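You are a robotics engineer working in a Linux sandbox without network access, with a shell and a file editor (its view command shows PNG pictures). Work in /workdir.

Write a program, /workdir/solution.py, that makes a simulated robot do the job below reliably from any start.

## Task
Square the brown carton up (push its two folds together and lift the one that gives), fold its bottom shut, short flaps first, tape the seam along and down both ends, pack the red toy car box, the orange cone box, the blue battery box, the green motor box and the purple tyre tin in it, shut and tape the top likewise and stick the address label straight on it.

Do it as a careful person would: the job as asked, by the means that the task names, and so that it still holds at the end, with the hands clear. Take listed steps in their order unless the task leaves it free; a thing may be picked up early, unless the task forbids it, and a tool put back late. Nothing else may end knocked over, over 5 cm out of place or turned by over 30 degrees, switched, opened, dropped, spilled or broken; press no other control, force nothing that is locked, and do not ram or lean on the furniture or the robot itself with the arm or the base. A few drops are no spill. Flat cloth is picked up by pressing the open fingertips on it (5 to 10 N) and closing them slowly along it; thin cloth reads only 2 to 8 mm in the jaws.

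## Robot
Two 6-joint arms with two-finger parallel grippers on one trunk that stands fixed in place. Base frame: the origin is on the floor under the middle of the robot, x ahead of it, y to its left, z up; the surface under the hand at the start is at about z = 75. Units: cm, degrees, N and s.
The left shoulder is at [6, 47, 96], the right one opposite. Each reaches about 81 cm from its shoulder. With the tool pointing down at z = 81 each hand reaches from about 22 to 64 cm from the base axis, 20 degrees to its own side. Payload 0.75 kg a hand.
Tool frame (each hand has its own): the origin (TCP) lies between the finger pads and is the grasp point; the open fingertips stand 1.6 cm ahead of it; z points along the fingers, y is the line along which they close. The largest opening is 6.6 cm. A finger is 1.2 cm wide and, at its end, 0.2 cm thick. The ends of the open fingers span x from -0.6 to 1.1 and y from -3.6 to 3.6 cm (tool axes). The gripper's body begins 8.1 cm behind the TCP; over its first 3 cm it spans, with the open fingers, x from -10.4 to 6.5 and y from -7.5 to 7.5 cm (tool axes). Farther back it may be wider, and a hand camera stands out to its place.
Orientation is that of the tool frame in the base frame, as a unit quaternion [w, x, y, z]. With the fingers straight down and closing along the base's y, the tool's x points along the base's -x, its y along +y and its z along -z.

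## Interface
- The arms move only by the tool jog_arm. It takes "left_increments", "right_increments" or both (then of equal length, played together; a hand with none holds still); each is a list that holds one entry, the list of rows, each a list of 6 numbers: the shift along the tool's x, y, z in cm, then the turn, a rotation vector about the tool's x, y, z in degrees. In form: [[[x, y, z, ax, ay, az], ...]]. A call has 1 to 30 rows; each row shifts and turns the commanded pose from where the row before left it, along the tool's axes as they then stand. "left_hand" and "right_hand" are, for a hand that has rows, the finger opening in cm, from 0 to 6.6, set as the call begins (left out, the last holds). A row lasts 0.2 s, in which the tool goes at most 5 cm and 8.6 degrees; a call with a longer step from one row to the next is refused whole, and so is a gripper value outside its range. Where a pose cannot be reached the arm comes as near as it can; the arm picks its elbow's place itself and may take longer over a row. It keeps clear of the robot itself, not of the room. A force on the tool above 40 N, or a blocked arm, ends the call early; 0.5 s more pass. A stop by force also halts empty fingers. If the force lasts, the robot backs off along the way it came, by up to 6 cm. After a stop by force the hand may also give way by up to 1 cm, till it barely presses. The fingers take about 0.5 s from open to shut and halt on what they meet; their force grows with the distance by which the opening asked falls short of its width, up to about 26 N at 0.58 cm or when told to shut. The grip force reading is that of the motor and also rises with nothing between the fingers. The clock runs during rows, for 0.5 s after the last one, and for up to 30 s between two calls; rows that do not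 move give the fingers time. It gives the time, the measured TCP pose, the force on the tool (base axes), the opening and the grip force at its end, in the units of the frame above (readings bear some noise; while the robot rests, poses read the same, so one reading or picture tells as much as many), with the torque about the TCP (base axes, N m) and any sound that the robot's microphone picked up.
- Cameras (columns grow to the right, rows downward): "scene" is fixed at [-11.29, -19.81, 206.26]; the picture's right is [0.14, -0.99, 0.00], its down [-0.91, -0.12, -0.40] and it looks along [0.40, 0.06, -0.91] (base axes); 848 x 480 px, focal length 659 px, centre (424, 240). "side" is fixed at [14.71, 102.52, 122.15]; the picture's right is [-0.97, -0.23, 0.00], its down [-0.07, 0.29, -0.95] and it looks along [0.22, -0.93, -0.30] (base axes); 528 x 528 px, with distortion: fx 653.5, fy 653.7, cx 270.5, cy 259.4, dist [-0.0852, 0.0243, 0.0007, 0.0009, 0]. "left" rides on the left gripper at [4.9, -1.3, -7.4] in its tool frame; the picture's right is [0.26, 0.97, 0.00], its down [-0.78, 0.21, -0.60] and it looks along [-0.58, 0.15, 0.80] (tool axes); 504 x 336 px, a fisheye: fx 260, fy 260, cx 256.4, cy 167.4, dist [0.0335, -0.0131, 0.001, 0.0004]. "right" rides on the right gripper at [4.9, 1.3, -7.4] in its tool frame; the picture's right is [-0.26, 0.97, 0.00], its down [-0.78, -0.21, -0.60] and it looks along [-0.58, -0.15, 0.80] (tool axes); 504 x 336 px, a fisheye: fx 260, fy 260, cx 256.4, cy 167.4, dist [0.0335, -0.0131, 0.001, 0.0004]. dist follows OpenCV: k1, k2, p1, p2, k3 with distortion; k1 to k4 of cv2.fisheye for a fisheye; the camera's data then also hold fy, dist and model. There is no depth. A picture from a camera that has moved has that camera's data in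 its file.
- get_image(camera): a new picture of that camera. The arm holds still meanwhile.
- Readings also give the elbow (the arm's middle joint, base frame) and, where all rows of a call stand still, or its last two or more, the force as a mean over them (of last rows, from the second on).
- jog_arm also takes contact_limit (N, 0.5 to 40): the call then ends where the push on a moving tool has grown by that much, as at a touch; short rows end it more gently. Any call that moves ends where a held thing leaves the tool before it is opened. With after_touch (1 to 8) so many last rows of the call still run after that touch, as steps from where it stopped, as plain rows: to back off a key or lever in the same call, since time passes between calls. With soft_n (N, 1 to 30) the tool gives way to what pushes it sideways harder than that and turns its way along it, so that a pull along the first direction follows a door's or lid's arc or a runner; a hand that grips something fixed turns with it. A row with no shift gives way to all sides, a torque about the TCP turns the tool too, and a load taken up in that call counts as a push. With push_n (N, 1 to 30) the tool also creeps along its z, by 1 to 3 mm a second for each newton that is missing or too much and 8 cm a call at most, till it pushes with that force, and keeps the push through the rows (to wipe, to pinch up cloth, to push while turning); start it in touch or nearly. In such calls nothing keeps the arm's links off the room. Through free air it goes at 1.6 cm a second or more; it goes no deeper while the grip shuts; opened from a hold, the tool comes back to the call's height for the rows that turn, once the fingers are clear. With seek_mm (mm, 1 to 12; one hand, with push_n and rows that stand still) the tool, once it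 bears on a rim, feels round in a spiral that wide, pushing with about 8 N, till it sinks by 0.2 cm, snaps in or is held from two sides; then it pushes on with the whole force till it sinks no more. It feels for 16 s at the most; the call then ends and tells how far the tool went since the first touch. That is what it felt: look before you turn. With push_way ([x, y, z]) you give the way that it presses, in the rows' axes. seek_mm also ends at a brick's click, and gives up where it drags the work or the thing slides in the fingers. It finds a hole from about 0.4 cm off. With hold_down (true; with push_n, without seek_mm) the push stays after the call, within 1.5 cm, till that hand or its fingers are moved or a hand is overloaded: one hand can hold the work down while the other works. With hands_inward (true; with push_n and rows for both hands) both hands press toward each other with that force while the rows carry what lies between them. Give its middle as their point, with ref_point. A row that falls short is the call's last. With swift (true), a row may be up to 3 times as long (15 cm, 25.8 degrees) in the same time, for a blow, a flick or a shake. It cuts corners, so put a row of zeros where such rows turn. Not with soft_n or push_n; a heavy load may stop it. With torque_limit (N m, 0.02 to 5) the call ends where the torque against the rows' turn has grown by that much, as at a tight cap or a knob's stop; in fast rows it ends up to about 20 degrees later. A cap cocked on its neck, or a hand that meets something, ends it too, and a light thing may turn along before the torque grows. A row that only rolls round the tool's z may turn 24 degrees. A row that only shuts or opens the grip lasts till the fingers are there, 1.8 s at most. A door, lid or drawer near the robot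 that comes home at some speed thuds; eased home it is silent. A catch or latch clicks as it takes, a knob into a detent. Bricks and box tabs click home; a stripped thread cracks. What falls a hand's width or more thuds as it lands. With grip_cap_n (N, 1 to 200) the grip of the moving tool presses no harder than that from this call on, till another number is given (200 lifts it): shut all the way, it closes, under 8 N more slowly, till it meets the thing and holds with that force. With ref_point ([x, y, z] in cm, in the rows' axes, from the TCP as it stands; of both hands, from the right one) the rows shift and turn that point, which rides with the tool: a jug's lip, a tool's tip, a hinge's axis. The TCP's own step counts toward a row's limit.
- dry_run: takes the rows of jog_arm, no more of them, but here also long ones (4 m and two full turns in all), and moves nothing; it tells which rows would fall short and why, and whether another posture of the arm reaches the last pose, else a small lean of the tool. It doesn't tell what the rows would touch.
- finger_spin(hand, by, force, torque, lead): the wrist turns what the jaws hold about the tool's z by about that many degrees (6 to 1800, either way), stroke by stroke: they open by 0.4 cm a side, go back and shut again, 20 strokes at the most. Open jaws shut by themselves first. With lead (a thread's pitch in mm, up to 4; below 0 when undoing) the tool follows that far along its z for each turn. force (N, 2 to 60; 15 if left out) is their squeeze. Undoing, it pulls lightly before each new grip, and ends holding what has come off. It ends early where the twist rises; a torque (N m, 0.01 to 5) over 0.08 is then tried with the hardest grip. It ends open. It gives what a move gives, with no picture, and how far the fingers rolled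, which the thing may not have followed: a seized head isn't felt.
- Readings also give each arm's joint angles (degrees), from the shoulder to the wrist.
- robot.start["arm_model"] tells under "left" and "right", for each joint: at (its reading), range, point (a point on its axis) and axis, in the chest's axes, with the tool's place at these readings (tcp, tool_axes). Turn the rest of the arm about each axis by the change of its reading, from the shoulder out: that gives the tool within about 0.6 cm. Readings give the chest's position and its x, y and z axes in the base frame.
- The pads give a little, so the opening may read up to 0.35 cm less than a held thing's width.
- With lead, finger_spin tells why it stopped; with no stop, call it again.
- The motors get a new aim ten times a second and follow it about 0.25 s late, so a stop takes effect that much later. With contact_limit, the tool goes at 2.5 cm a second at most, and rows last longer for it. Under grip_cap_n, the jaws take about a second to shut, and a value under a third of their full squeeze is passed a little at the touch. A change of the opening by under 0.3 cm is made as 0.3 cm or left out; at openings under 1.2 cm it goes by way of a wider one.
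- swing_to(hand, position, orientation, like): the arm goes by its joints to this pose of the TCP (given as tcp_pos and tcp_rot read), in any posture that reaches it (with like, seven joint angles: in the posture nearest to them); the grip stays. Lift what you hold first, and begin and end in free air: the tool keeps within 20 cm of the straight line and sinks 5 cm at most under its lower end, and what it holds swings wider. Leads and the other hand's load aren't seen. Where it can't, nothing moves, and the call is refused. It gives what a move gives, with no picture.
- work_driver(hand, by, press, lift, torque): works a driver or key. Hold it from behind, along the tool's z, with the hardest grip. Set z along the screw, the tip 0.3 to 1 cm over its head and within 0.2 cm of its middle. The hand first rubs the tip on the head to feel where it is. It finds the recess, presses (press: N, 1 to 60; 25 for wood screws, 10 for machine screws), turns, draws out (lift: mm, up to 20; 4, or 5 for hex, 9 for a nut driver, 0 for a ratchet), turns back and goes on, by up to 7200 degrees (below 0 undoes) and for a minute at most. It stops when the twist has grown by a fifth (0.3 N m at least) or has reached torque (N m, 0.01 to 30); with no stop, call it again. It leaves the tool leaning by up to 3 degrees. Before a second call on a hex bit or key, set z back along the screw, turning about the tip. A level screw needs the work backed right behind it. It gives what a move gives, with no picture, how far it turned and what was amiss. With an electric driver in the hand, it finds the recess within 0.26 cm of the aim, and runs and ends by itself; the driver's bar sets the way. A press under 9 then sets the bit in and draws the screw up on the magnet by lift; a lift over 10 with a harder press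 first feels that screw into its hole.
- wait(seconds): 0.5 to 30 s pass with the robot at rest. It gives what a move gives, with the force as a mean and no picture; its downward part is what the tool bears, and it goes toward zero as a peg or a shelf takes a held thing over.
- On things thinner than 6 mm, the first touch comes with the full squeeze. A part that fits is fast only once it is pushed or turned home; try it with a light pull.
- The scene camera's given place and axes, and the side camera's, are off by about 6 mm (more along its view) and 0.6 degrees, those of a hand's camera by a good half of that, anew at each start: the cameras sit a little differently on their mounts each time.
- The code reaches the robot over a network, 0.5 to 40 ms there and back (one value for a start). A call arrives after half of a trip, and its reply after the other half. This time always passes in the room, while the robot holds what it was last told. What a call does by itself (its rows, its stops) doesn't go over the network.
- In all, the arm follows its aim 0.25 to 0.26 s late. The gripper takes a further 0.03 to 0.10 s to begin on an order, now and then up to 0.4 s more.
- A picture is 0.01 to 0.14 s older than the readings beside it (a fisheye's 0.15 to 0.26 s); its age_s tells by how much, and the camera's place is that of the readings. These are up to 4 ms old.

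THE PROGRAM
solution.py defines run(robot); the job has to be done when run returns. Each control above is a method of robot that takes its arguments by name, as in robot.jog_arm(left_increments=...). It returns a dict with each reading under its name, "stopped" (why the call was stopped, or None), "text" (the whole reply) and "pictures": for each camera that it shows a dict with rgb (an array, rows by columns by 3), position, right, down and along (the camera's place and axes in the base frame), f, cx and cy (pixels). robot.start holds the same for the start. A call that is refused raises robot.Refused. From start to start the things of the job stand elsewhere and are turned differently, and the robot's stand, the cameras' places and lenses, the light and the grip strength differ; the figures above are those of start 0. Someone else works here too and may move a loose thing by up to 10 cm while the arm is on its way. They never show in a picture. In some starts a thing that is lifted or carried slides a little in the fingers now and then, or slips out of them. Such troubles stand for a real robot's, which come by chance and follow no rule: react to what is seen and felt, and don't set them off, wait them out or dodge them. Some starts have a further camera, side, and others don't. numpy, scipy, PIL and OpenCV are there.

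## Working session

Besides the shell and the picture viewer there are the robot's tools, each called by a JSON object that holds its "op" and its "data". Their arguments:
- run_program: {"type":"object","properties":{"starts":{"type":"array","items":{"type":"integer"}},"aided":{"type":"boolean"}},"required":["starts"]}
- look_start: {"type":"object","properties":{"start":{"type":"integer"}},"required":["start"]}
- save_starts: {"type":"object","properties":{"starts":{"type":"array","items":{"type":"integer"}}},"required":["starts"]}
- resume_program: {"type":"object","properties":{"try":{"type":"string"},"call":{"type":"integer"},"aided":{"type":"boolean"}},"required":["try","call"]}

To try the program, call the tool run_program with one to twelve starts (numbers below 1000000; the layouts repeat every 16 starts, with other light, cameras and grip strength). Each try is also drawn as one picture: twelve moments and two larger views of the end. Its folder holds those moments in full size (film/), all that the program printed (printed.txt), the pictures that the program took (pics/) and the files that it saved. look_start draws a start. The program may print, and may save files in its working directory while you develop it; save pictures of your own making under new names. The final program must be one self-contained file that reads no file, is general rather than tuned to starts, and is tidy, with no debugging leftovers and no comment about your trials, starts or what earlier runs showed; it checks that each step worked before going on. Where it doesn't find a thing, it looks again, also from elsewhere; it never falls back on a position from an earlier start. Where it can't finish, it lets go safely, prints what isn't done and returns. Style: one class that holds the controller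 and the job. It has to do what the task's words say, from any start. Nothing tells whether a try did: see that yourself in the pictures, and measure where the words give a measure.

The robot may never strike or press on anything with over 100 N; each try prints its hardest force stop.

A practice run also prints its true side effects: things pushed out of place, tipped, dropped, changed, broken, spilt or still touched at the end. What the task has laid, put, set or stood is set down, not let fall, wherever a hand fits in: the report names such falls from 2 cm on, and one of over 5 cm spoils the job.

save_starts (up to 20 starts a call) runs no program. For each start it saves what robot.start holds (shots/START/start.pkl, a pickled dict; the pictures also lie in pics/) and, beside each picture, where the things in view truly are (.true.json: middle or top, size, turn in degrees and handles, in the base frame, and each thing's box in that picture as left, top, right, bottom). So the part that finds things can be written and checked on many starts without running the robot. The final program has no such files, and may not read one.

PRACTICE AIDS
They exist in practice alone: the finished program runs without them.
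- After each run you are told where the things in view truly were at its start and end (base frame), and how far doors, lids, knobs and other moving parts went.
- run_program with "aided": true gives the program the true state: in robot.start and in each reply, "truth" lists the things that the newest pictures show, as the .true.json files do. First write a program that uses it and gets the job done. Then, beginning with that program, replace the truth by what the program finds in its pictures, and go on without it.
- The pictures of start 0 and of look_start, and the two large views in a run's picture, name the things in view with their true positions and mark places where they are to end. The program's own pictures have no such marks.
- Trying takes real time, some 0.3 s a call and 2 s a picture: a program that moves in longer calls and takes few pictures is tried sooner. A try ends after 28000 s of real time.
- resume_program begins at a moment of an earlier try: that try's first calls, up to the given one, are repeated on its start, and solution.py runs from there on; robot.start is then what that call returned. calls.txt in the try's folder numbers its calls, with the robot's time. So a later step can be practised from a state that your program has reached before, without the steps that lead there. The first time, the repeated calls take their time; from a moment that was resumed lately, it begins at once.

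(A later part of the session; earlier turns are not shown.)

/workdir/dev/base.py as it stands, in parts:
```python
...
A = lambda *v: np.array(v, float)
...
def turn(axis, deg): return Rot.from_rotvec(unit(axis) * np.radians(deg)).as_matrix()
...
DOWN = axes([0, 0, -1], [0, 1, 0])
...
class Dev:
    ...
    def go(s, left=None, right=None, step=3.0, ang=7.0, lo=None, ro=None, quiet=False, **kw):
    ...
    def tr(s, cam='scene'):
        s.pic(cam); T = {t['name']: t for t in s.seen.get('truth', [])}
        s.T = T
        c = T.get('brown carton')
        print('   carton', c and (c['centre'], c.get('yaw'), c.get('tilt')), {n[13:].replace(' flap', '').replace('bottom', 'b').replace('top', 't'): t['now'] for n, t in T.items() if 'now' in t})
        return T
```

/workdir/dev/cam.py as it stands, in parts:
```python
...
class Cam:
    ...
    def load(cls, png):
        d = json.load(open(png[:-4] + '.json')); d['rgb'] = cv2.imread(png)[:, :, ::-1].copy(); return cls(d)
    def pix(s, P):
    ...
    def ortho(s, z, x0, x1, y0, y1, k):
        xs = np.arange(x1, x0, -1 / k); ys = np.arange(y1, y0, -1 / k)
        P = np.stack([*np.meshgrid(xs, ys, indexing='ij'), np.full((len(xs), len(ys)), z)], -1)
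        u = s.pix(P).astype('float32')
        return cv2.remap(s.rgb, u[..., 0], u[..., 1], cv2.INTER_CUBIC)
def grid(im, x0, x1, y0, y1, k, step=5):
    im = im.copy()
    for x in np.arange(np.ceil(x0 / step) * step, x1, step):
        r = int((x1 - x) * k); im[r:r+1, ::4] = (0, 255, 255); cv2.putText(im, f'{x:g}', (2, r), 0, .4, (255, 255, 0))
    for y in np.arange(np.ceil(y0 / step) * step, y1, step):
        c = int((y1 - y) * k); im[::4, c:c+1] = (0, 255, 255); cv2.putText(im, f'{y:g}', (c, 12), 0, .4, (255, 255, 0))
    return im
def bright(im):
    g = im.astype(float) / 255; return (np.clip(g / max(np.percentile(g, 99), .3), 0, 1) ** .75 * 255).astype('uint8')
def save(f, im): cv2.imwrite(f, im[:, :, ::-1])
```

{"op": "run_program", "data": {"starts": [11]}}

```text
start 11: the program ran to its end; ended at 21 s after 25 calls; force stops 0; side effects: none; picture: runs/005_start11/film.png
truly, at the start (base frame, cm): brown carton middle [41.1, -3.0, 75.2], turned -92.0 degrees; red toy car box middle [27.7, 29.3, 77.2], turned -90.0 degrees; brown carton inside top [36.6, -2.9, 82.8], turned -92.0 degrees; orange cone box middle [35.1, 29.7, 77.0], turned -90.0 degrees; blue battery box middle [42.0, 26.5, 77.2], turned -90.0 degrees; green motor box middle [36.1, 18.5, 76.9], turned -90.0 degrees; purple tyre tin middle [28.1, 18.1, 77.2], turned -90.0 degrees; address label middle [53.8, 17.8, 82.5], turned -86.0 degrees; grey order tray middle [34.5, 24.5, 75.6], turned -90.0 degrees; brown carton left bottom flap middle [32.7, 0.8, 75.8], turned to 0.0 degrees (shut 90.0, open 0.0); brown carton front bottom flap middle [32.2, -2.7, 75.2], turned to 0.0 degrees (shut 90.0, open 0.0); brown carton left wall middle [41.2, 0.5, 75.8],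 turned to 2.0 degrees (shut 90.0, open 0.0); label feeder middle [56.4, 18.0, 78.7], turned -86.0 degrees; remote control middle [56.2, 44.0, 76.3], turned -86.0 degrees; brown carton back bottom flap middle [31.8, -17.7, 76.1], turned to 0.0 degrees (shut 90.0, open 0.0); brown carton left top flap middle [49.7, 0.2, 75.8], turned to 0.0 degrees (shut 90.0, open 0.0)
truly, at the end (base frame, cm): brown carton middle [41.1, -3.0, 75.2], turned -92.0 degrees; red toy car box middle [27.7, 29.3, 77.2], turned -90.0 degrees; brown carton inside top [36.6, -2.9, 82.8], turned -92.0 degrees; orange cone box middle [35.1, 29.7, 77.0], turned -90.0 degrees; blue battery box middle [42.0, 26.5, 77.2], turned -90.0 degrees; green motor box middle [36.1, 18.5, 76.9], turned -90.0 degrees; purple tyre tin middle [28.1, 18.1, 77.2], turned -90.0 degrees; address label middle [53.8, 17.8, 82.5], turned -86.0 degrees; red tape gun middle [42.2, -40.5, 77.9], turned 8.0 degrees; grey order tray middle [34.5, 24.5, 75.6], turned -90.0 degrees; brown carton right wall middle [40.5, -21.5, 75.4], turned to 2.0 degrees (shut 90.0, open 0.0); brown carton right bottom flap middle [32.0, -21.2, 75.4], turned to -0.0 degrees (shut 90.0, open 0.0); brown carton back wall middle [40.6, -18.0, 76.1], turned to 178.0 degrees (shut 90.0, open 0.0); brown carton back bottom flap middle [31.8, -17.7, 76.1], turned to 0.0 degrees (shut 90.0, open 0.0); brown carton right top flap middle [49.0, -21.8, 75.4], turned to -0.0 degrees (shut 90.0, open 0.0); brown carton back top flap middle [49.5, -18.3, 76.1], turned to 0.0 degrees (shut 90.0, open 0.0)
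truly, parts that move: brown carton left bottom flap turns from 90 (shut) to 0 (open) degrees: 0 at the start, 0 to 0 on the way, 0 at the end; brown carton front bottom flap turns from 90 (shut) to 0 (open) degrees: 0 at the start, 0 to 0 on the way, 0 at the end; brown carton left wall turns from 90 (shut) to 0 (open) degrees: 2 at the start, 2 to 2 on the way, 2 at the end; brown carton back bottom flap turns from 90 (shut) to 0 (open) degrees: 0 at the start, 0 to 0 on the way, 0 at the end; brown carton left top flap turns from 90 (shut) to 0 (open) degrees: 0 at the start, 0 to 0 on the way, 0 at the end; brown carton back wall turns from 90 (shut) to 0 (open) degrees: 178 at the start, 178 to 178 on the way, 178 at the end; brown carton right wall turns from 90 (shut) to 0 (open) degrees: 2 at the start, 2 to 2 on the way, 2 at the end; brown carton right bottom flap turns from 90 (shut) to 0 (open) degrees: -0 at the start, -0 to -0 on the way, -0 at the end
#2 t=4.5 (1.6s) r p=[ 35.9  -35.75 102.29] err=[-0.1   0.25 -0.71] rot=[ 0.7  1.3 -0.1] F=[6.7 3.8 3. ] o=6.6 g=0.1 j=[ 27  -1   0 100 -10  91  39] 
#6 t=7.2 (0.7s) r p=[ 35.89 -35.86 102.34] err=[-0.11  0.14 -0.66] rot=[ 0.7  1.  -0.2] F=[4.5 3.2 1.2] o=0.0 g=25.6 j=[ 26  -1   0 100 -10  91  39] 
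#10 t=11.8 (1.7s) r p=[ 35.94 -36.06 102.41] err=[-0.06 -0.06 -0.59] rot=[ 0.6  0.9 -0.3] F=[ 0.7  0.3 -1.9] o=0.0 g=25.8 j=[ 26  -1   0 100 -10  91 -51] 
#14 t=14.3 (0.6s) r p=[ 35.95 -36.05 102.51] err=[-0.05 -0.05 -0.49] rot=[ 0.6  0.9 -0.3] F=[-0.5 -0.9 -3.7] o=2.19 g=0.0 j=[ 26  -2   0 100 -10  91 -51] 
#18 t=16.7 (0.6s) r p=[ 35.97 -36.03 102.57] err=[-0.03 -0.03 -0.43] rot=[ 0.6  0.8 -0.3] F=[-0.8  0.3 -1.8] o=6.57 g=0.1 j=[ 26  -2   0 100 -10  91 -51] 
#22 t=19.8 (0.9s) r p=[ 35.96 -36.04 102.62] err=[-0.04 -0.04 -0.38] rot=[0.7 1.  0. ] F=[ 1.5  1.  -0.8] o=6.57 g=0.1 j=[ 26  -2   0  99 -10  91 -17]
```

```bash
cd /workdir/dev; python3 -c "
from cam import *
import pickle,glob
out=pickle.load(open(sorted(glob.glob('../runs/*/g.pkl'))[-1],'rb'))
ims=[]
for name,(p,R),pic,_ in out:
    if name in('xz0',): continue
    c=Cam(pic); k=22
    e=R[:,0] if name[0]=='x' else R[:,1]
    a=np.arange(-12,10,1/k); b=np.arange(-24,3,1/k)
    P=p+a[None,:,None]*e+b[:,None,None]*R[:,2]
    u=c.pix(P).astype('float32'); im=cv2.remap(c.rgb,u[...,0],u[...,1],cv2.INTER_CUBIC)
    im=(np.clip(im/160.,0,1)**.7*255).astype('uint8')
    for x in range(-12,10,2):
        i=int((x+12)*k); im[::5,i]=(0,255,255); cv2.putText(im,str(x),(i,12),0,.4,(255,255,0))
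    for z in range(-24,3,2):
        i=int((z+24)*k); im[i,::5]=(0,255,255); cv2.putText(im,str(z),(0,i),0,.4,(255,255,0))
    cv2.putText(im,name,(30,40),0,.8,(255,0,0),2)
    ims.append(im)
ims.append(cv2.resize(bright(out[1][3]['rgb']),(ims[0].shape[1],ims[0].shape[0])))
save('../v/a.png',np.vstack([np.hstack(ims[:3]),np.hstack(ims[3:])]))
"
```

```text
(no output)
```

View /workdir/v/a.png

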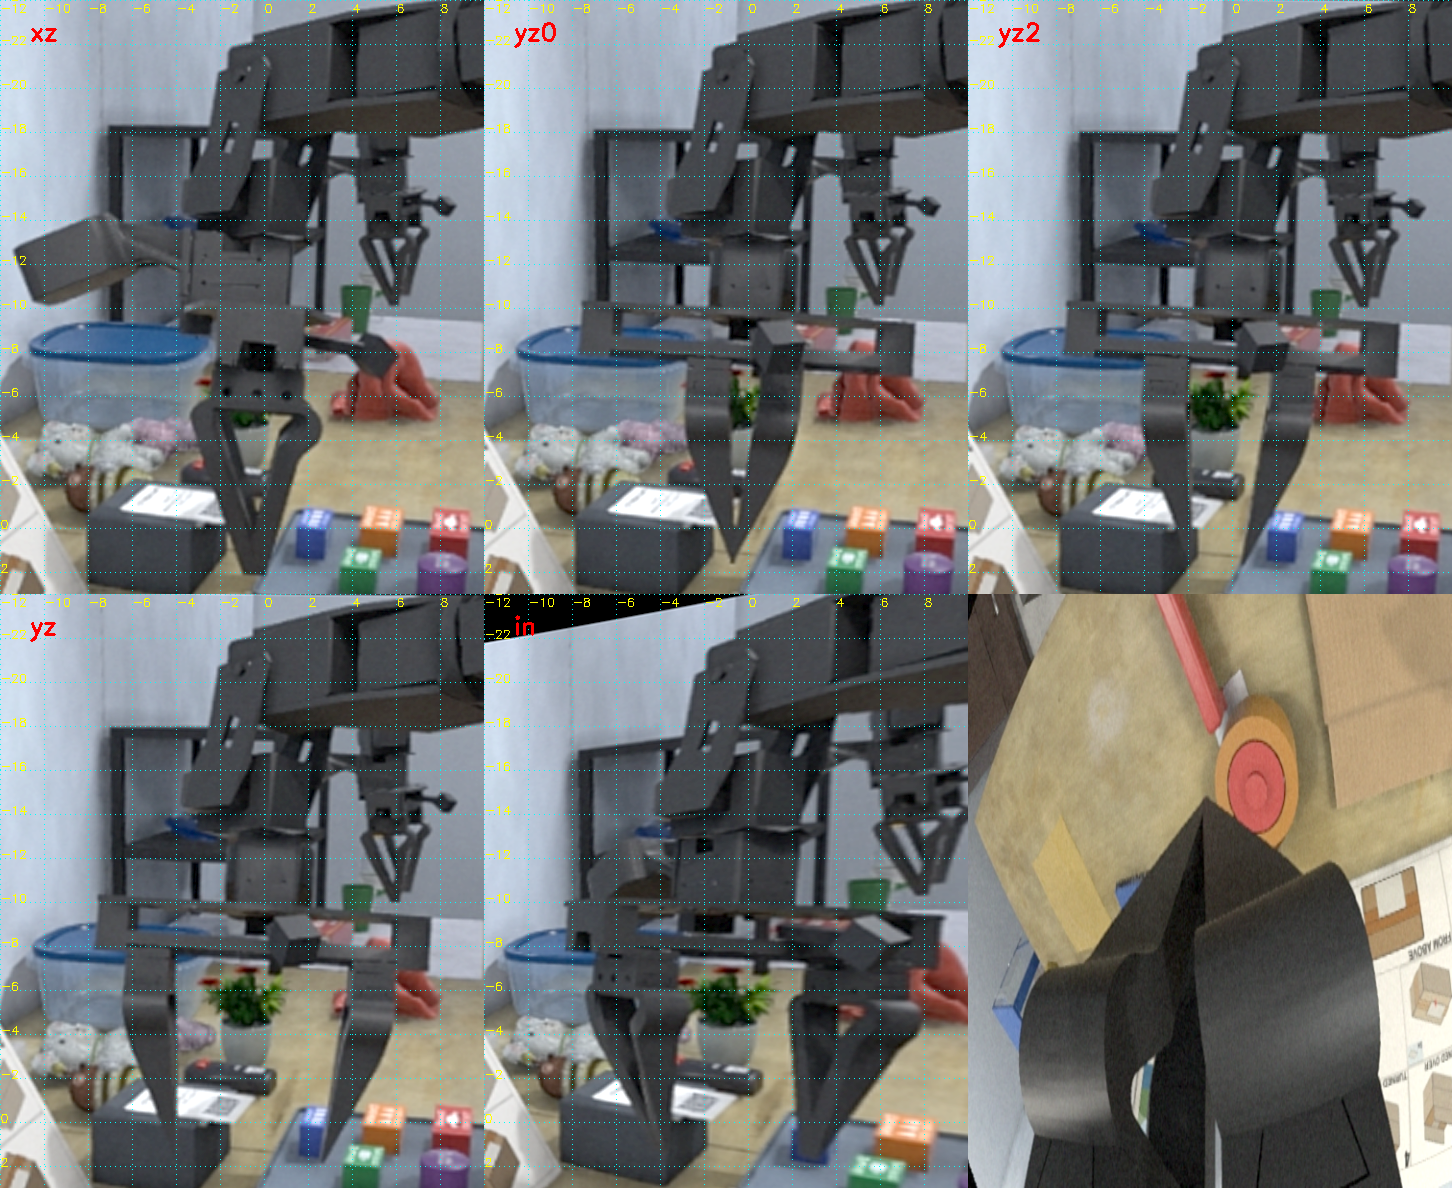

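```bash
cd /workdir; cat > dev/e3.py <<'EOF'
def run(robot):
    d = Dev(robot)
    yaw = -2; K = turn(Z, yaw); c = A(41.1, -3.0, 75)
    W = lambda x, y, z: c + K @ A(x, y, z)
    RL = K @ turn(X, -20) @ turn(Z, 90) @ DOWN
    RR = K @ turn(X, 12) @ turn(Z, 90) @ DOWN
    tip = lambda p, R: (p - 1.6 * R[:, 2], R)
    d.go(left=tip(W(0, 13, 8), RL), right=tip(W(-2, -28, 8), RR), lo=4, ro=2, quiet=True)
    d.go(left=tip(W(0, 13, 0), RL), right=tip(W(-2, -28, 0), RR), step=1)
    d.pic('side')
    d.go(left=tip(W(0, 10.8, 0), RL), right=tip(W(-2, -25.5, 0), RR), step=.4)
    d.tr('side')
    for a in (10, 25, 45, 60):
        way = []
        for b in np.linspace(a - 10, a, 3):
            way.append(tip(W(-2, -11 - 15 * np.cos(np.radians(b)) + .7, 15 * np.sin(np.radians(b)) - .3), K @ turn(X, 12 + b / 3) @ turn(Z, 90) @ DOWN))
        d.go(right=way, step=.7); d.tr('side')
    d.pic('scene'); d.pic('right')
    p, R = d.cmd['right']
    d.go(right=(p + A(0, -10, 0), R), step=.7); d.tr('side')
EOF
cat dev/base.py dev/e3.py > solution.py
```

```text
(no output)
```

{"op": "run_program", "data": {"starts": [11], "aided": true}}

```text
start 11: the program ran to its end; ended at 18 s after 17 calls; force stops 1, the hardest at 43 N; side effects: parcel label is still touched; picture: runs/006_start11/film.png
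truly, at the start (base frame, cm): brown carton middle [41.1, -3.0, 75.2], turned -92.0 degrees; red toy car box middle [27.7, 29.3, 77.2], turned -90.0 degrees; brown carton inside top [36.6, -2.9, 82.8], turned -92.0 degrees; orange cone box middle [35.1, 29.7, 77.0], turned -90.0 degrees; blue battery box middle [42.0, 26.5, 77.2], turned -90.0 degrees; green motor box middle [36.1, 18.5, 76.9], turned -90.0 degrees; purple tyre tin middle [28.1, 18.1, 77.2], turned -90.0 degrees; address label middle [53.8, 17.8, 82.5], turned -86.0 degrees; grey order tray middle [34.5, 24.5, 75.6], turned -90.0 degrees; brown carton left bottom flap middle [32.7, 0.8, 75.8], turned to 0.0 degrees (shut 90.0, open 0.0); brown carton front bottom flap middle [32.2, -2.7, 75.2], turned to 0.0 degrees (shut 90.0, open 0.0); brown carton left wall middle [41.2, 0.5, 75.8], turned to 2.0 degrees (shut 90.0, open 0.0); label feeder middle [56.4, 18.0, 78.7], turned -86.0 degrees; remote control middle [56.2, 44.0, 76.3], turned -86.0 degrees; brown carton back bottom flap middle [31.8, -17.7, 76.1], turned to 0.0 degrees (shut 90.0, open 0.0); brown carton left top flap middle [49.7, 0.2, 75.8], turned to 0.0 degrees (shut 90.0, open 0.0)
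truly, at the end (base frame, cm): brown carton middle [42.3, -1.5, 75.2], turned -92.0 degrees; red toy car box middle [27.7, 29.3, 77.2], turned -90.0 degrees; brown carton inside top [37.9, -1.3, 82.9], turned -92.0 degrees; orange cone box middle [35.1, 29.7, 77.0], turned -90.0 degrees; blue battery box middle [42.0, 26.5, 77.2], turned -90.0 degrees; green motor box middle [36.1, 18.5, 76.9], turned -90.0 degrees; purple tyre tin middle [28.1, 18.1, 77.2], turned -90.0 degrees; address label middle [53.8, 17.8, 82.5], turned -86.0 degrees; brown carton left wall middle [42.4, 2.0, 75.8], turned to 2.0 degrees (shut 90.0, open 0.0); red tape gun middle [42.2, -40.5, 77.9], turned 8.0 degrees; brown carton left top flap middle [50.9, 1.8, 75.8], turned to 0.1 degrees (shut 90.0, open 0.0); brown carton left bottom flap middle [33.9, 2.3, 75.8], turned to 0.1 degrees (shut 90.0, open 0.0); label feeder middle [56.4, 18.0, 78.7], turned -86.0 degrees; brown carton front top flap middle [51.2, -1.7, 75.2], turned to -0.0 degrees (shut 90.0, open 0.0); brown carton front bottom flap middle [33.4, -1.2, 75.2], turned to -0.0 degrees (shut 90.0, open 0.0); grey order tray middle [34.5, 24.5, 75.6], turned -90.0 degrees
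truly, parts that move: brown carton left bottom flap turns from 90 (shut) to 0 (open) degrees: 0 at the start, 0 to 0.1 on the way, 0.1 at the end; brown carton front bottom flap turns from 90 (shut) to 0 (open) degrees: 0 at the start, 0 to 0 on the way, -0 at the end; brown carton left wall turns from 90 (shut) to 0 (open) degrees: 2 at the start, 2 to 2.1 on the way, 2 at the end; brown carton back bottom flap turns from 90 (shut) to 0 (open) degrees: 0 at the start, 0 to 0 on the way, 0 at the end; brown carton left top flap turns from 90 (shut) to 0 (open) degrees: 0 at the start, 0 to 0.1 on the way, 0.1 at the end; brown carton right wall turns from 90 (shut) to 0 (open) degrees: 2 at the start, 2 to 2 on the way, 2 at the end; brown carton right bottom flap turns from 90 (shut) to 0 (open) degrees: -0 at the start, -0 to -0 on the way, -0 at the end; brown carton back wall turns from 90 (shut) to 0 (open) degrees: 178 at the start, 178 to 178 on the way, 178 at the end
s) l p=[41.82 10.43 77.15] err=[ 0.25 -0.11  0.65] rot=[-0.1 -0.4  0.1] F=[0.8 0.1 1.7] o=3.99 g=0.1 j=[ 40  40   0  90  25  40 110] 
#2 t=5.3 (1.1s) r p=[ 38.4  -30.71  77.18] err=[0.29 0.54 0.61] rot=[ 1.2 -0.2  0.3] F=[2.2 1.  2.4] o=2.04 g=0.1 j=[ 20  23   0 122  24  32 -88] 
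#4 t=7.2 (1.2s) l p=[41.96  8.92 76.88] err=[0.46 0.58 0.38] rot=[ 0.3 -0.4 -0.1] F=[-7.5 11.3  6.7] o=4.02 g=0.5 j=[ 41  42   0  87  23  41 112] 
#4 t=7.2 (1.2s) r p=[ 38.16 -29.34  76.94] err=[-0.04 -0.59  0.37] rot=[ 0.8  0.6 -1.1] F=[ -7.2 -12.4   4.8] o=2.01 g=0.0 j=[ 22  24   0 121  22  32 -83] 
   carton ([41.2, -2.7, 75.2], -92.0, 0) {'right wall': 2.0, 'left wall': 2.0, 'right b': -0.0, 'left t': 0.0, 'back wall': 178.0, 'left b': 0.0, 'back b': 0.0}
#6 t=8.7 (1.2s) r p=[ 38.01 -29.11  77.88] err=[-0.2  -0.7  -0.97] rot=[-0.3  1.7 -1. ] F=[ 5.3 -8.5 -4.7] o=2.01 g=0.0 j=[ 22  23   0 121  26  34 -86] 
   carton ([41.3, -2.6, 75.4], -92.0, 1) {'right wall': 2.0, 'left wall': 2.0, 'right b': -0.0, 'left t': 0.0, 'back wall': 178.0, 'left b': 0.0, 'back b': 0.0}
#8 t=10.5 (1.4s) r p=[ 38.03 -28.59  81.43] err=[-0.22 -1.22 -1.11] rot=[-1.   1.8 -1.1] F=[  1.3 -15.   -3. ] o=2.01 g=0.0 j=[ 20  17   0 122  30  39 -90] 
   carton ([41.4, -2.3, 76.5], -92.0, 7) {'right wall': 2.0, 'left wall': 2.0, 'right b': -0.0, 'left t': 0.0, 'back wall': 178.0, 'left b': 0.0, 'back b': 0.0}
#10 t=12.6 (1.8s) r p=[ 38.62 -27.21  85.51] err=[ 0.27 -2.66 -1.22] rot=[-2.2  1.1 -1.6] F=[ -4.  -32.3   2.4] o=2.01 g=0.1 j=[ 20  13   0 120  34  44 -91] 
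   carton ([41.9, -1.4, 77.7], -92.0, 14) {'left wall': 2.1, 'right wall': 2.0, 'right b': -0.0, 'left t': 0.0, 'back wall': 178.0, 'left b': 0.0, 'back b': 0.0, 'right t': -0.0}
#12 t=14.2 (1.4s) r p=[ 39.22 -26.33  87.11] err=[ 0.77 -4.76 -1.94] rot=[-4.5  0.6 -1.6] F=[3.2 0.  1.9] o=2.04 g=0.0 j=[ 19  12   0 119  37  45 -92] 
   STOP stopped in row 6 (right hand): the force on the tool passed its limit at 43 N (the readings are from after the stop); the commanded pose is now the measured one
   carton ([42.3, -0.8, 78.2], -92.0, 16) {'left wall': 2.0, 'right wall': 2.0, 'right b': -0.0, 'left t': 0.0, 'back wall': 178.0, 'left b': 0.0, 'back b': 0.0, 'right t': -0.0}
#16 t=17.7 (2.3s) r p=[ 38.91 -36.21  86.37] err=[-0.31  0.12 -0.74] rot=[ 0.   1.1 -0.2] F=[ 6.6  0.5 -2.8] o=2.04 g=0.1 j=[   3   10    0  124   36   51 -107] 
   carton ([42.3, -1.5, 75.2], -92.0, 0) {'left wall': 2.0, 'left t': 0.1, 'left b': 0.1, 'front t': -0.0, 'front b': -0.0}
```

```bash
cd /workdir; dev/m 4 400 side/a/100,150,500,500 scene/0/400,50,800,400
```

```text
/workdir/runs/006_start11 8 (700, 1600, 3)
```

View /workdir/v/a.png

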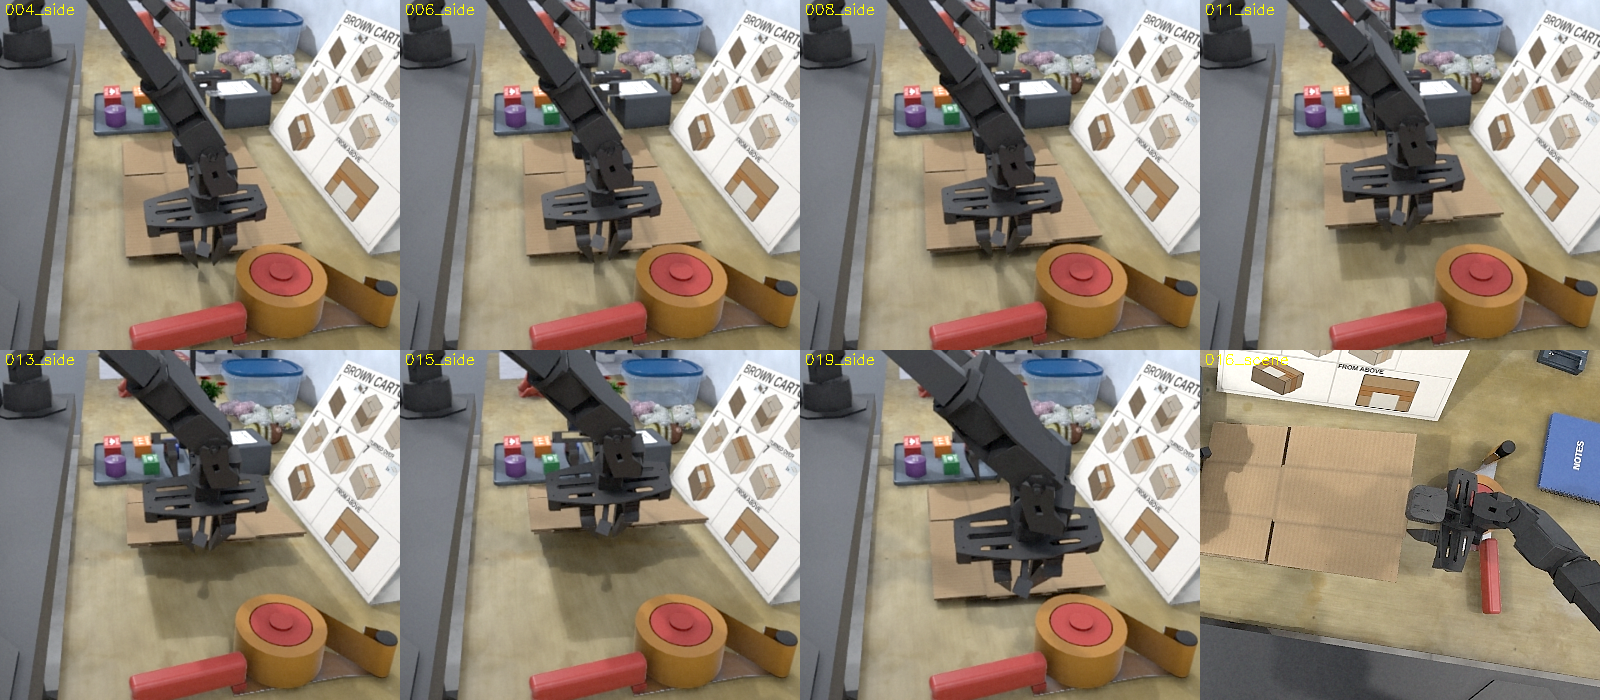

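```bash
cd /workdir/dev; python3 -c "
from cam import *
ims=[]
for i in range(16):
    c=Cam.load(f'../shots/{i}/pics/000_scene.png')
    a=grid(bright(c.ortho(77,12,78,-68,42,3.7)),12,78,-68,42,3.7,10); cv2.putText(a,str(i),(30,230),0,.8,(255,0,0),2); ims.append(a)
save('../v/a.png',np.vstack([np.hstack(ims[i:i+4]) for i in range(0,16,4)]))
"
```

```text
(no output)
```

View /workdir/v/a.png

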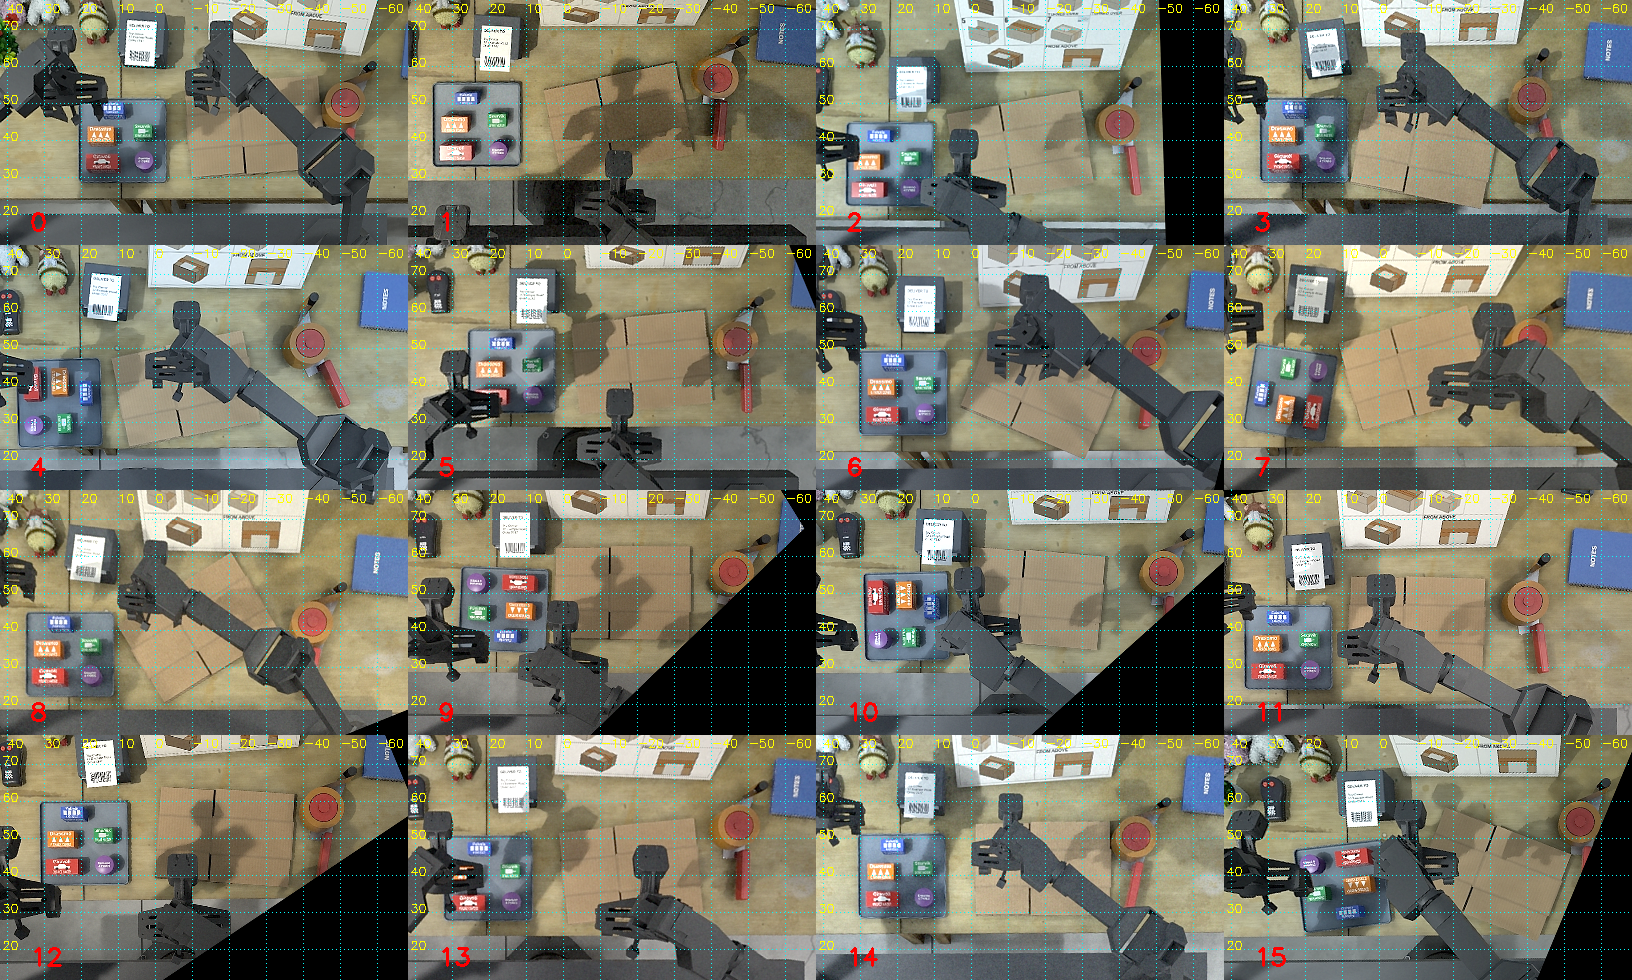

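```bash
cd /workdir; cat > dev/e3.py <<'EOF'
def run(robot):
    d = Dev(robot)
    yaw = -5; K = turn(Z, yaw); c = A(50.1, -8.7, 75)
    W = lambda x, y, z: c + K @ A(x, y, z)
    tip = lambda p, R: (p - 1.6 * R[:, 2], R)
    RL = K @ turn(X, -30) @ turn(Z, -90) @ DOWN
    RR = K @ turn(X, 38) @ turn(Z, 90) @ DOWN
    d.go(left=tip(W(-1, 12.5, 10), RL), right=tip(W(-1, -27.5, 10), RR), lo=3, ro=3, quiet=True)
    d.go(left=tip(W(-1, 12.5, 0), RL), right=tip(W(-1, -27.5, 0), RR), step=1)
    d.pic('left'); d.pic('right')
    d.go(left=tip(W(-1, 10.6, .1), RL), right=tip(W(-1, -25.5, .1), RR), step=.4)
    d.pic('left'); d.tr('right')
    for z, y in ((1.5, -25.3), (2.5, -24.8), (3.5, -24.3), (5, -24)):
        d.go(right=tip(W(-1, y, z), RR), step=.3); d.tr('right')
    d.pic('left'); d.tr('side')
EOF
cat dev/base.py dev/e3.py > solution.py
```

```text
(no output)
```

{"op": "run_program", "data": {"starts": [10], "aided": true}}

```text
start 10: the program ran to its end; ended at 14 s after 17 calls; force stops 0; side effects: parcel right is still touched; parcel back is still touched; parcel left is still touched; picture: runs/007_start10/film.png
truly, at the start (base frame, cm): red toy car box middle [49.0, 25.5, 77.2], turned -179.0 degrees; brown carton inside top [45.6, -8.3, 82.8], turned -95.0 degrees; orange cone box middle [49.5, 18.1, 77.0], turned -179.0 degrees; blue battery box middle [46.5, 11.1, 77.2], turned -179.0 degrees; green motor box middle [38.4, 16.9, 76.9], turned -179.0 degrees; purple tyre tin middle [37.8, 24.9, 77.2], turned -179.0 degrees; address label middle [61.9, 7.8, 82.5], turned -93.0 degrees; grey order tray middle [44.3, 18.6, 75.6], turned -179.0 degrees; brown carton left bottom flap middle [41.9, -4.5, 75.8], turned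 to 0.0 degrees (shut 90.0, open 0.0); brown carton front bottom flap middle [41.2, -7.9, 75.2], turned to 0.0 degrees (shut 90.0, open 0.0); brown carton back bottom flap middle [39.8, -22.8, 76.1], turned to 0.0 degrees (shut 90.0, open 0.0); brown carton left wall middle [50.3, -5.2, 75.8], turned to 2.0 degrees (shut 90.0, open 0.0); brown carton right bottom flap middle [39.9, -26.4, 75.4], turned to -0.0 degrees (shut 90.0, open 0.0); brown carton back wall middle [48.6, -23.6, 76.1], turned to 178.0 degrees (shut 90.0, open 0.0); brown carton right wall middle [48.3, -27.2, 75.4], turned to 2.0 degrees (shut 90.0, open 0.0); brown carton left top flap middle [58.8, -6.0, 75.8], turned to 0.0 degrees (shut 90.0, open 0.0)
truly, at the end (base frame, cm): brown carton middle [50.7, -8.0, 75.9], turned -96.0 degrees; red toy car box middle [49.0, 25.5, 77.2], turned -179.0 degrees; brown carton inside top [46.3, -7.1, 83.6], turned -96.0 degrees; orange cone box middle [49.5, 18.1, 77.0], turned -179.0 degrees; blue battery box middle [46.5, 11.1, 77.2], turned -179.0 degrees; green motor box middle [38.4, 16.9, 76.9], turned -179.0 degrees; purple tyre tin middle [37.8, 24.9, 77.2], turned -179.0 degrees; address label middle [61.9, 7.8, 82.5], turned -93.0 degrees; brown carton left wall middle [51.1, -4.5, 76.3], turned to 2.0 degrees (shut 90.0, open 0.0); brown carton right wall middle [48.9, -26.4, 77.5], turned to 2.0 degrees (shut 90.0, open 0.0); brown carton right bottom flap middle [40.5, -25.6, 77.5], turned to -0.0 degrees (shut 90.0, open 0.0); brown carton left bottom flap middle [42.6, -3.7, 76.3], turned to 0.0 degrees (shut 90.0, open 0.0); brown carton left top flap middle [59.5, -5.3, 76.3], turned to 0.0 degrees (shut 90.0, open 0.0); brown carton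 back wall middle [49.3, -22.9, 77.9], turned to 178.0 degrees (shut 90.0, open 0.0); brown carton right top flap middle [57.4, -27.2, 77.5], turned to -0.0 degrees (shut 90.0, open 0.0); brown carton back bottom flap middle [40.5, -22.0, 77.9], turned to 0.0 degrees (shut 90.0, open 0.0)
truly, parts that move: brown carton left bottom flap turns from 90 (shut) to 0 (open) degrees: 0 at the start, 0 to 0 on the way, 0 at the end; brown carton front bottom flap turns from 90 (shut) to 0 (open) degrees: 0 at the start, 0 to 0 on the way, 0 at the end; brown carton back bottom flap turns from 90 (shut) to 0 (open) degrees: 0 at the start, 0 to 0 on the way, 0 at the end; brown carton left wall turns from 90 (shut) to 0 (open) degrees: 2 at the start, 2 to 2 on the way, 2 at the end; brown carton right bottom flap turns from 90 (shut) to 0 (open) degrees: -0 at the start, -0 to -0 on the way, -0 at the end; brown carton back wall turns from 90 (shut) to 0 (open) degrees: 178 at the start, 178 to 178 on the way, 178 at the end; brown carton right wall turns from 90 (shut) to 0 (open) degrees: 2 at the start, 2 to 2 on the way, 2 at the end; brown carton left top flap turns from 90 (shut) to 0 (open) degrees: 0 at the start, 0 to 0 on the way, 0 at the end
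#2 t=6.1 (1.3s) l p=[50.22  4.61 76.59] err=[-0.04 -0.03  0.2 ] rot=[ 0.3  0.1 -0.2] F=[-6.3  4.4  3.5] o=2.99 g=0.3 j=[ 36  58   0  58  32  53 -76] 
#2 t=6.1 (1.3s) r p=[ 46.66 -36.64  77.38] err=[0.04 0.35 1.12] rot=[ 1.3 -0.1 -0. ] F=[-12.7  -4.3  20. ] o=3.13 g=3.9 j=[  -3   35    0  109   55   50 -130] 
#5 t=7.9 (1.1s) l p=[50.35  2.91 76.72] err=[0.25 0.17 0.23] rot=[ 0.  -0.3 -0. ] F=[-9.9  8.5  3.7] o=2.99 g=0.1 j=[ 37  60   0  53  31  54 -74] 
#5 t=7.9 (1.1s) r p=[ 47.07 -36.37  77.38] err=[ 0.27 -1.37  1.02] rot=[ 0.9 -0.1 -1.2] F=[-14.6 -20.4  26.9] o=3.17 g=5.3 j=[  -3   35    0  109   56   49 -129] 
   carton ([50.2, -8.9, 75.2], -95.0, 0) {'left wall': 2.0, 'right wall': 2.0, 'right b': -0.0, 'left b': 0.0, 'left t': 0.0, 'back wall': 178.0, 'right t': -0.0, 'back b': 0.0}
#8 t=9.4 (1.2s) r p=[ 47.04 -35.93  77.37] err=[ 0.23 -1.13 -0.39] rot=[ 0.8  0.8 -1.9] F=[ -2.2 -11.9   2.8] o=2.99 g=0.0 j=[  -2   35    0  109   56   49 -127] 
   carton ([50.4, -8.5, 75.2], -95.0, 0) {'left wall': 2.0, 'right wall': 2.0, 'right b': -0.0, 'left b': 0.0, 'left t': 0.0, 'back wall': 178.0, 'right t': -0.0, 'back b': 0.0}
#10 t=10.8 (1.0s) r p=[ 46.83 -35.65  77.5 ] err=[-0.03 -1.35 -1.26] rot=[ 0.1  1.7 -2. ] F=[  0.9 -13.   -4.7] o=2.99 g=0.1 j=[  -1   34    0  109   54   49 -125] 
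   carton ([50.5, -8.3, 75.2], -96.0, 0) {'left wall': 2.0, 'right wall': 2.0, 'right b': -0.0, 'left b': 0.0, 'left t': 0.0, 'back wall': 178.0, 'right t': -0.0, 'back b': 0.0}
#12 t=12.1 (0.9s) r p=[ 46.95 -35.38  78.45] err=[ 0.05 -1.58 -1.31] rot=[-0.   1.7 -2.3] F=[  2.5 -14.2  -4.7] o=2.99 g=0.1 j=[  -1   33    0  109   54   49 -123] 
   carton ([50.7, -8.1, 75.5], -96.0, 2) {'left wall': 2.0, 'right wall': 2.0, 'right b': -0.0, 'left b': 0.0, 'left t': 0.0, 'back wall': 178.0, 'right t': -0.0, 'back b': 0.0}
#14 t=13.8 (1.2s) r p=[ 47.07 -35.18  80.03] err=[ 0.14 -1.68 -1.23] rot=[-0.1  1.5 -2.3] F=[  1.8 -14.9  -4.7] o=2.99 g=0.0 j=[  -1   31    0  109   52   50 -121] 
   carton ([50.7, -8.0, 75.9], -96.0, 4) {'left wall': 2.0, 'right wall': 2.0, 'right b': -0.0, 'left b': 0.0, 'left t': 0.0, 'back wall': 178.0, 'right t': -0.0, 'back b': 0.0}
   carton ([50.7, -8.0, 75.9], -96.0, 4) {'left wall': 2.0, 'right wall': 2.0, 'right b': -0.0, 'left b': 0.0, 'left t': 0.0, 'back wall': 178.0, 'right t': -0.0, 'back b': 0.0}
```

```bash
cd /workdir; dev/m 4 400 left/a/100,40,400,240 right/0,1,3,5/100,40,400,240 side/0/100,150,500,420
```

```text
/workdir/runs/007_start10 8 (537, 1600, 3)
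```

View /workdir/v/a.png

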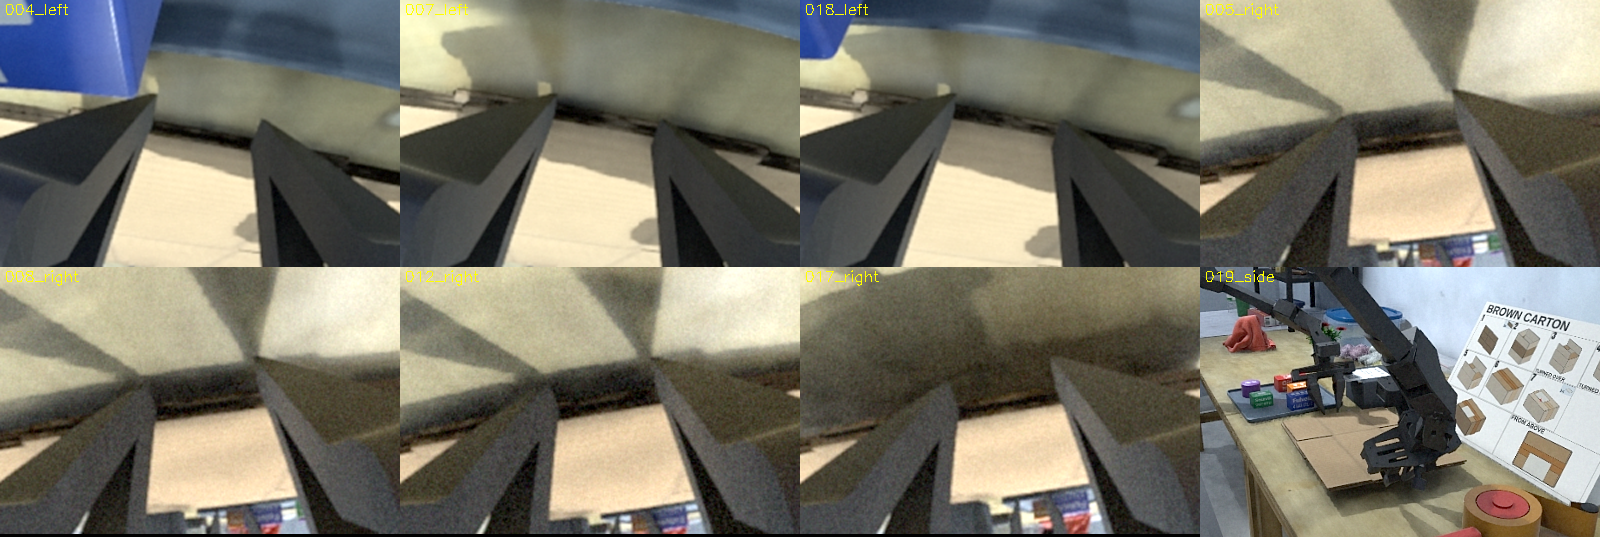

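```bash
cd /workdir; cat > dev/e3.py <<'EOF'
def run(robot):
    d = Dev(robot)
    yaw = -5; K = turn(Z, yaw); c = A(50.1, -8.7, 75)
    W = lambda x, y, z: c + K @ A(x, y, z)
    tip = lambda p, R: (p - 1.6 * R[:, 2], R)
    RL = K @ turn(X, -5) @ turn(Z, -90) @ DOWN
    RR = K @ turn(X, 35) @ turn(Z, 90) @ DOWN
    x = -6.7
    d.go(left=tip(W(x, 12.7, 10), RL), right=tip(W(x, -27.5, 10), RR), lo=0, ro=0, quiet=True)
    d.go(left=tip(W(x, 12.7, -.2), RL), right=tip(W(x, -27.5, .4), RR), step=1)
    d.pic('left'); d.pic('right')
    d.go(left=tip(W(x, 10.0, -.2), RL), right=tip(W(x, -25.5, .8), RR), step=.4)
    d.pic('left'); d.tr('right')
    for z, y in ((2, -24.8), (3, -24), (3.5, -23.2), (4, -22.5), (5, -21.5)):
        d.go(right=tip(W(x, y, z), RR), left=d.cmd['left'], step=.3); d.tr('right')
    d.pic('left'); d.tr('side')
EOF
cat dev/base.py dev/e3.py > solution.py
```

```text
(no output)
```

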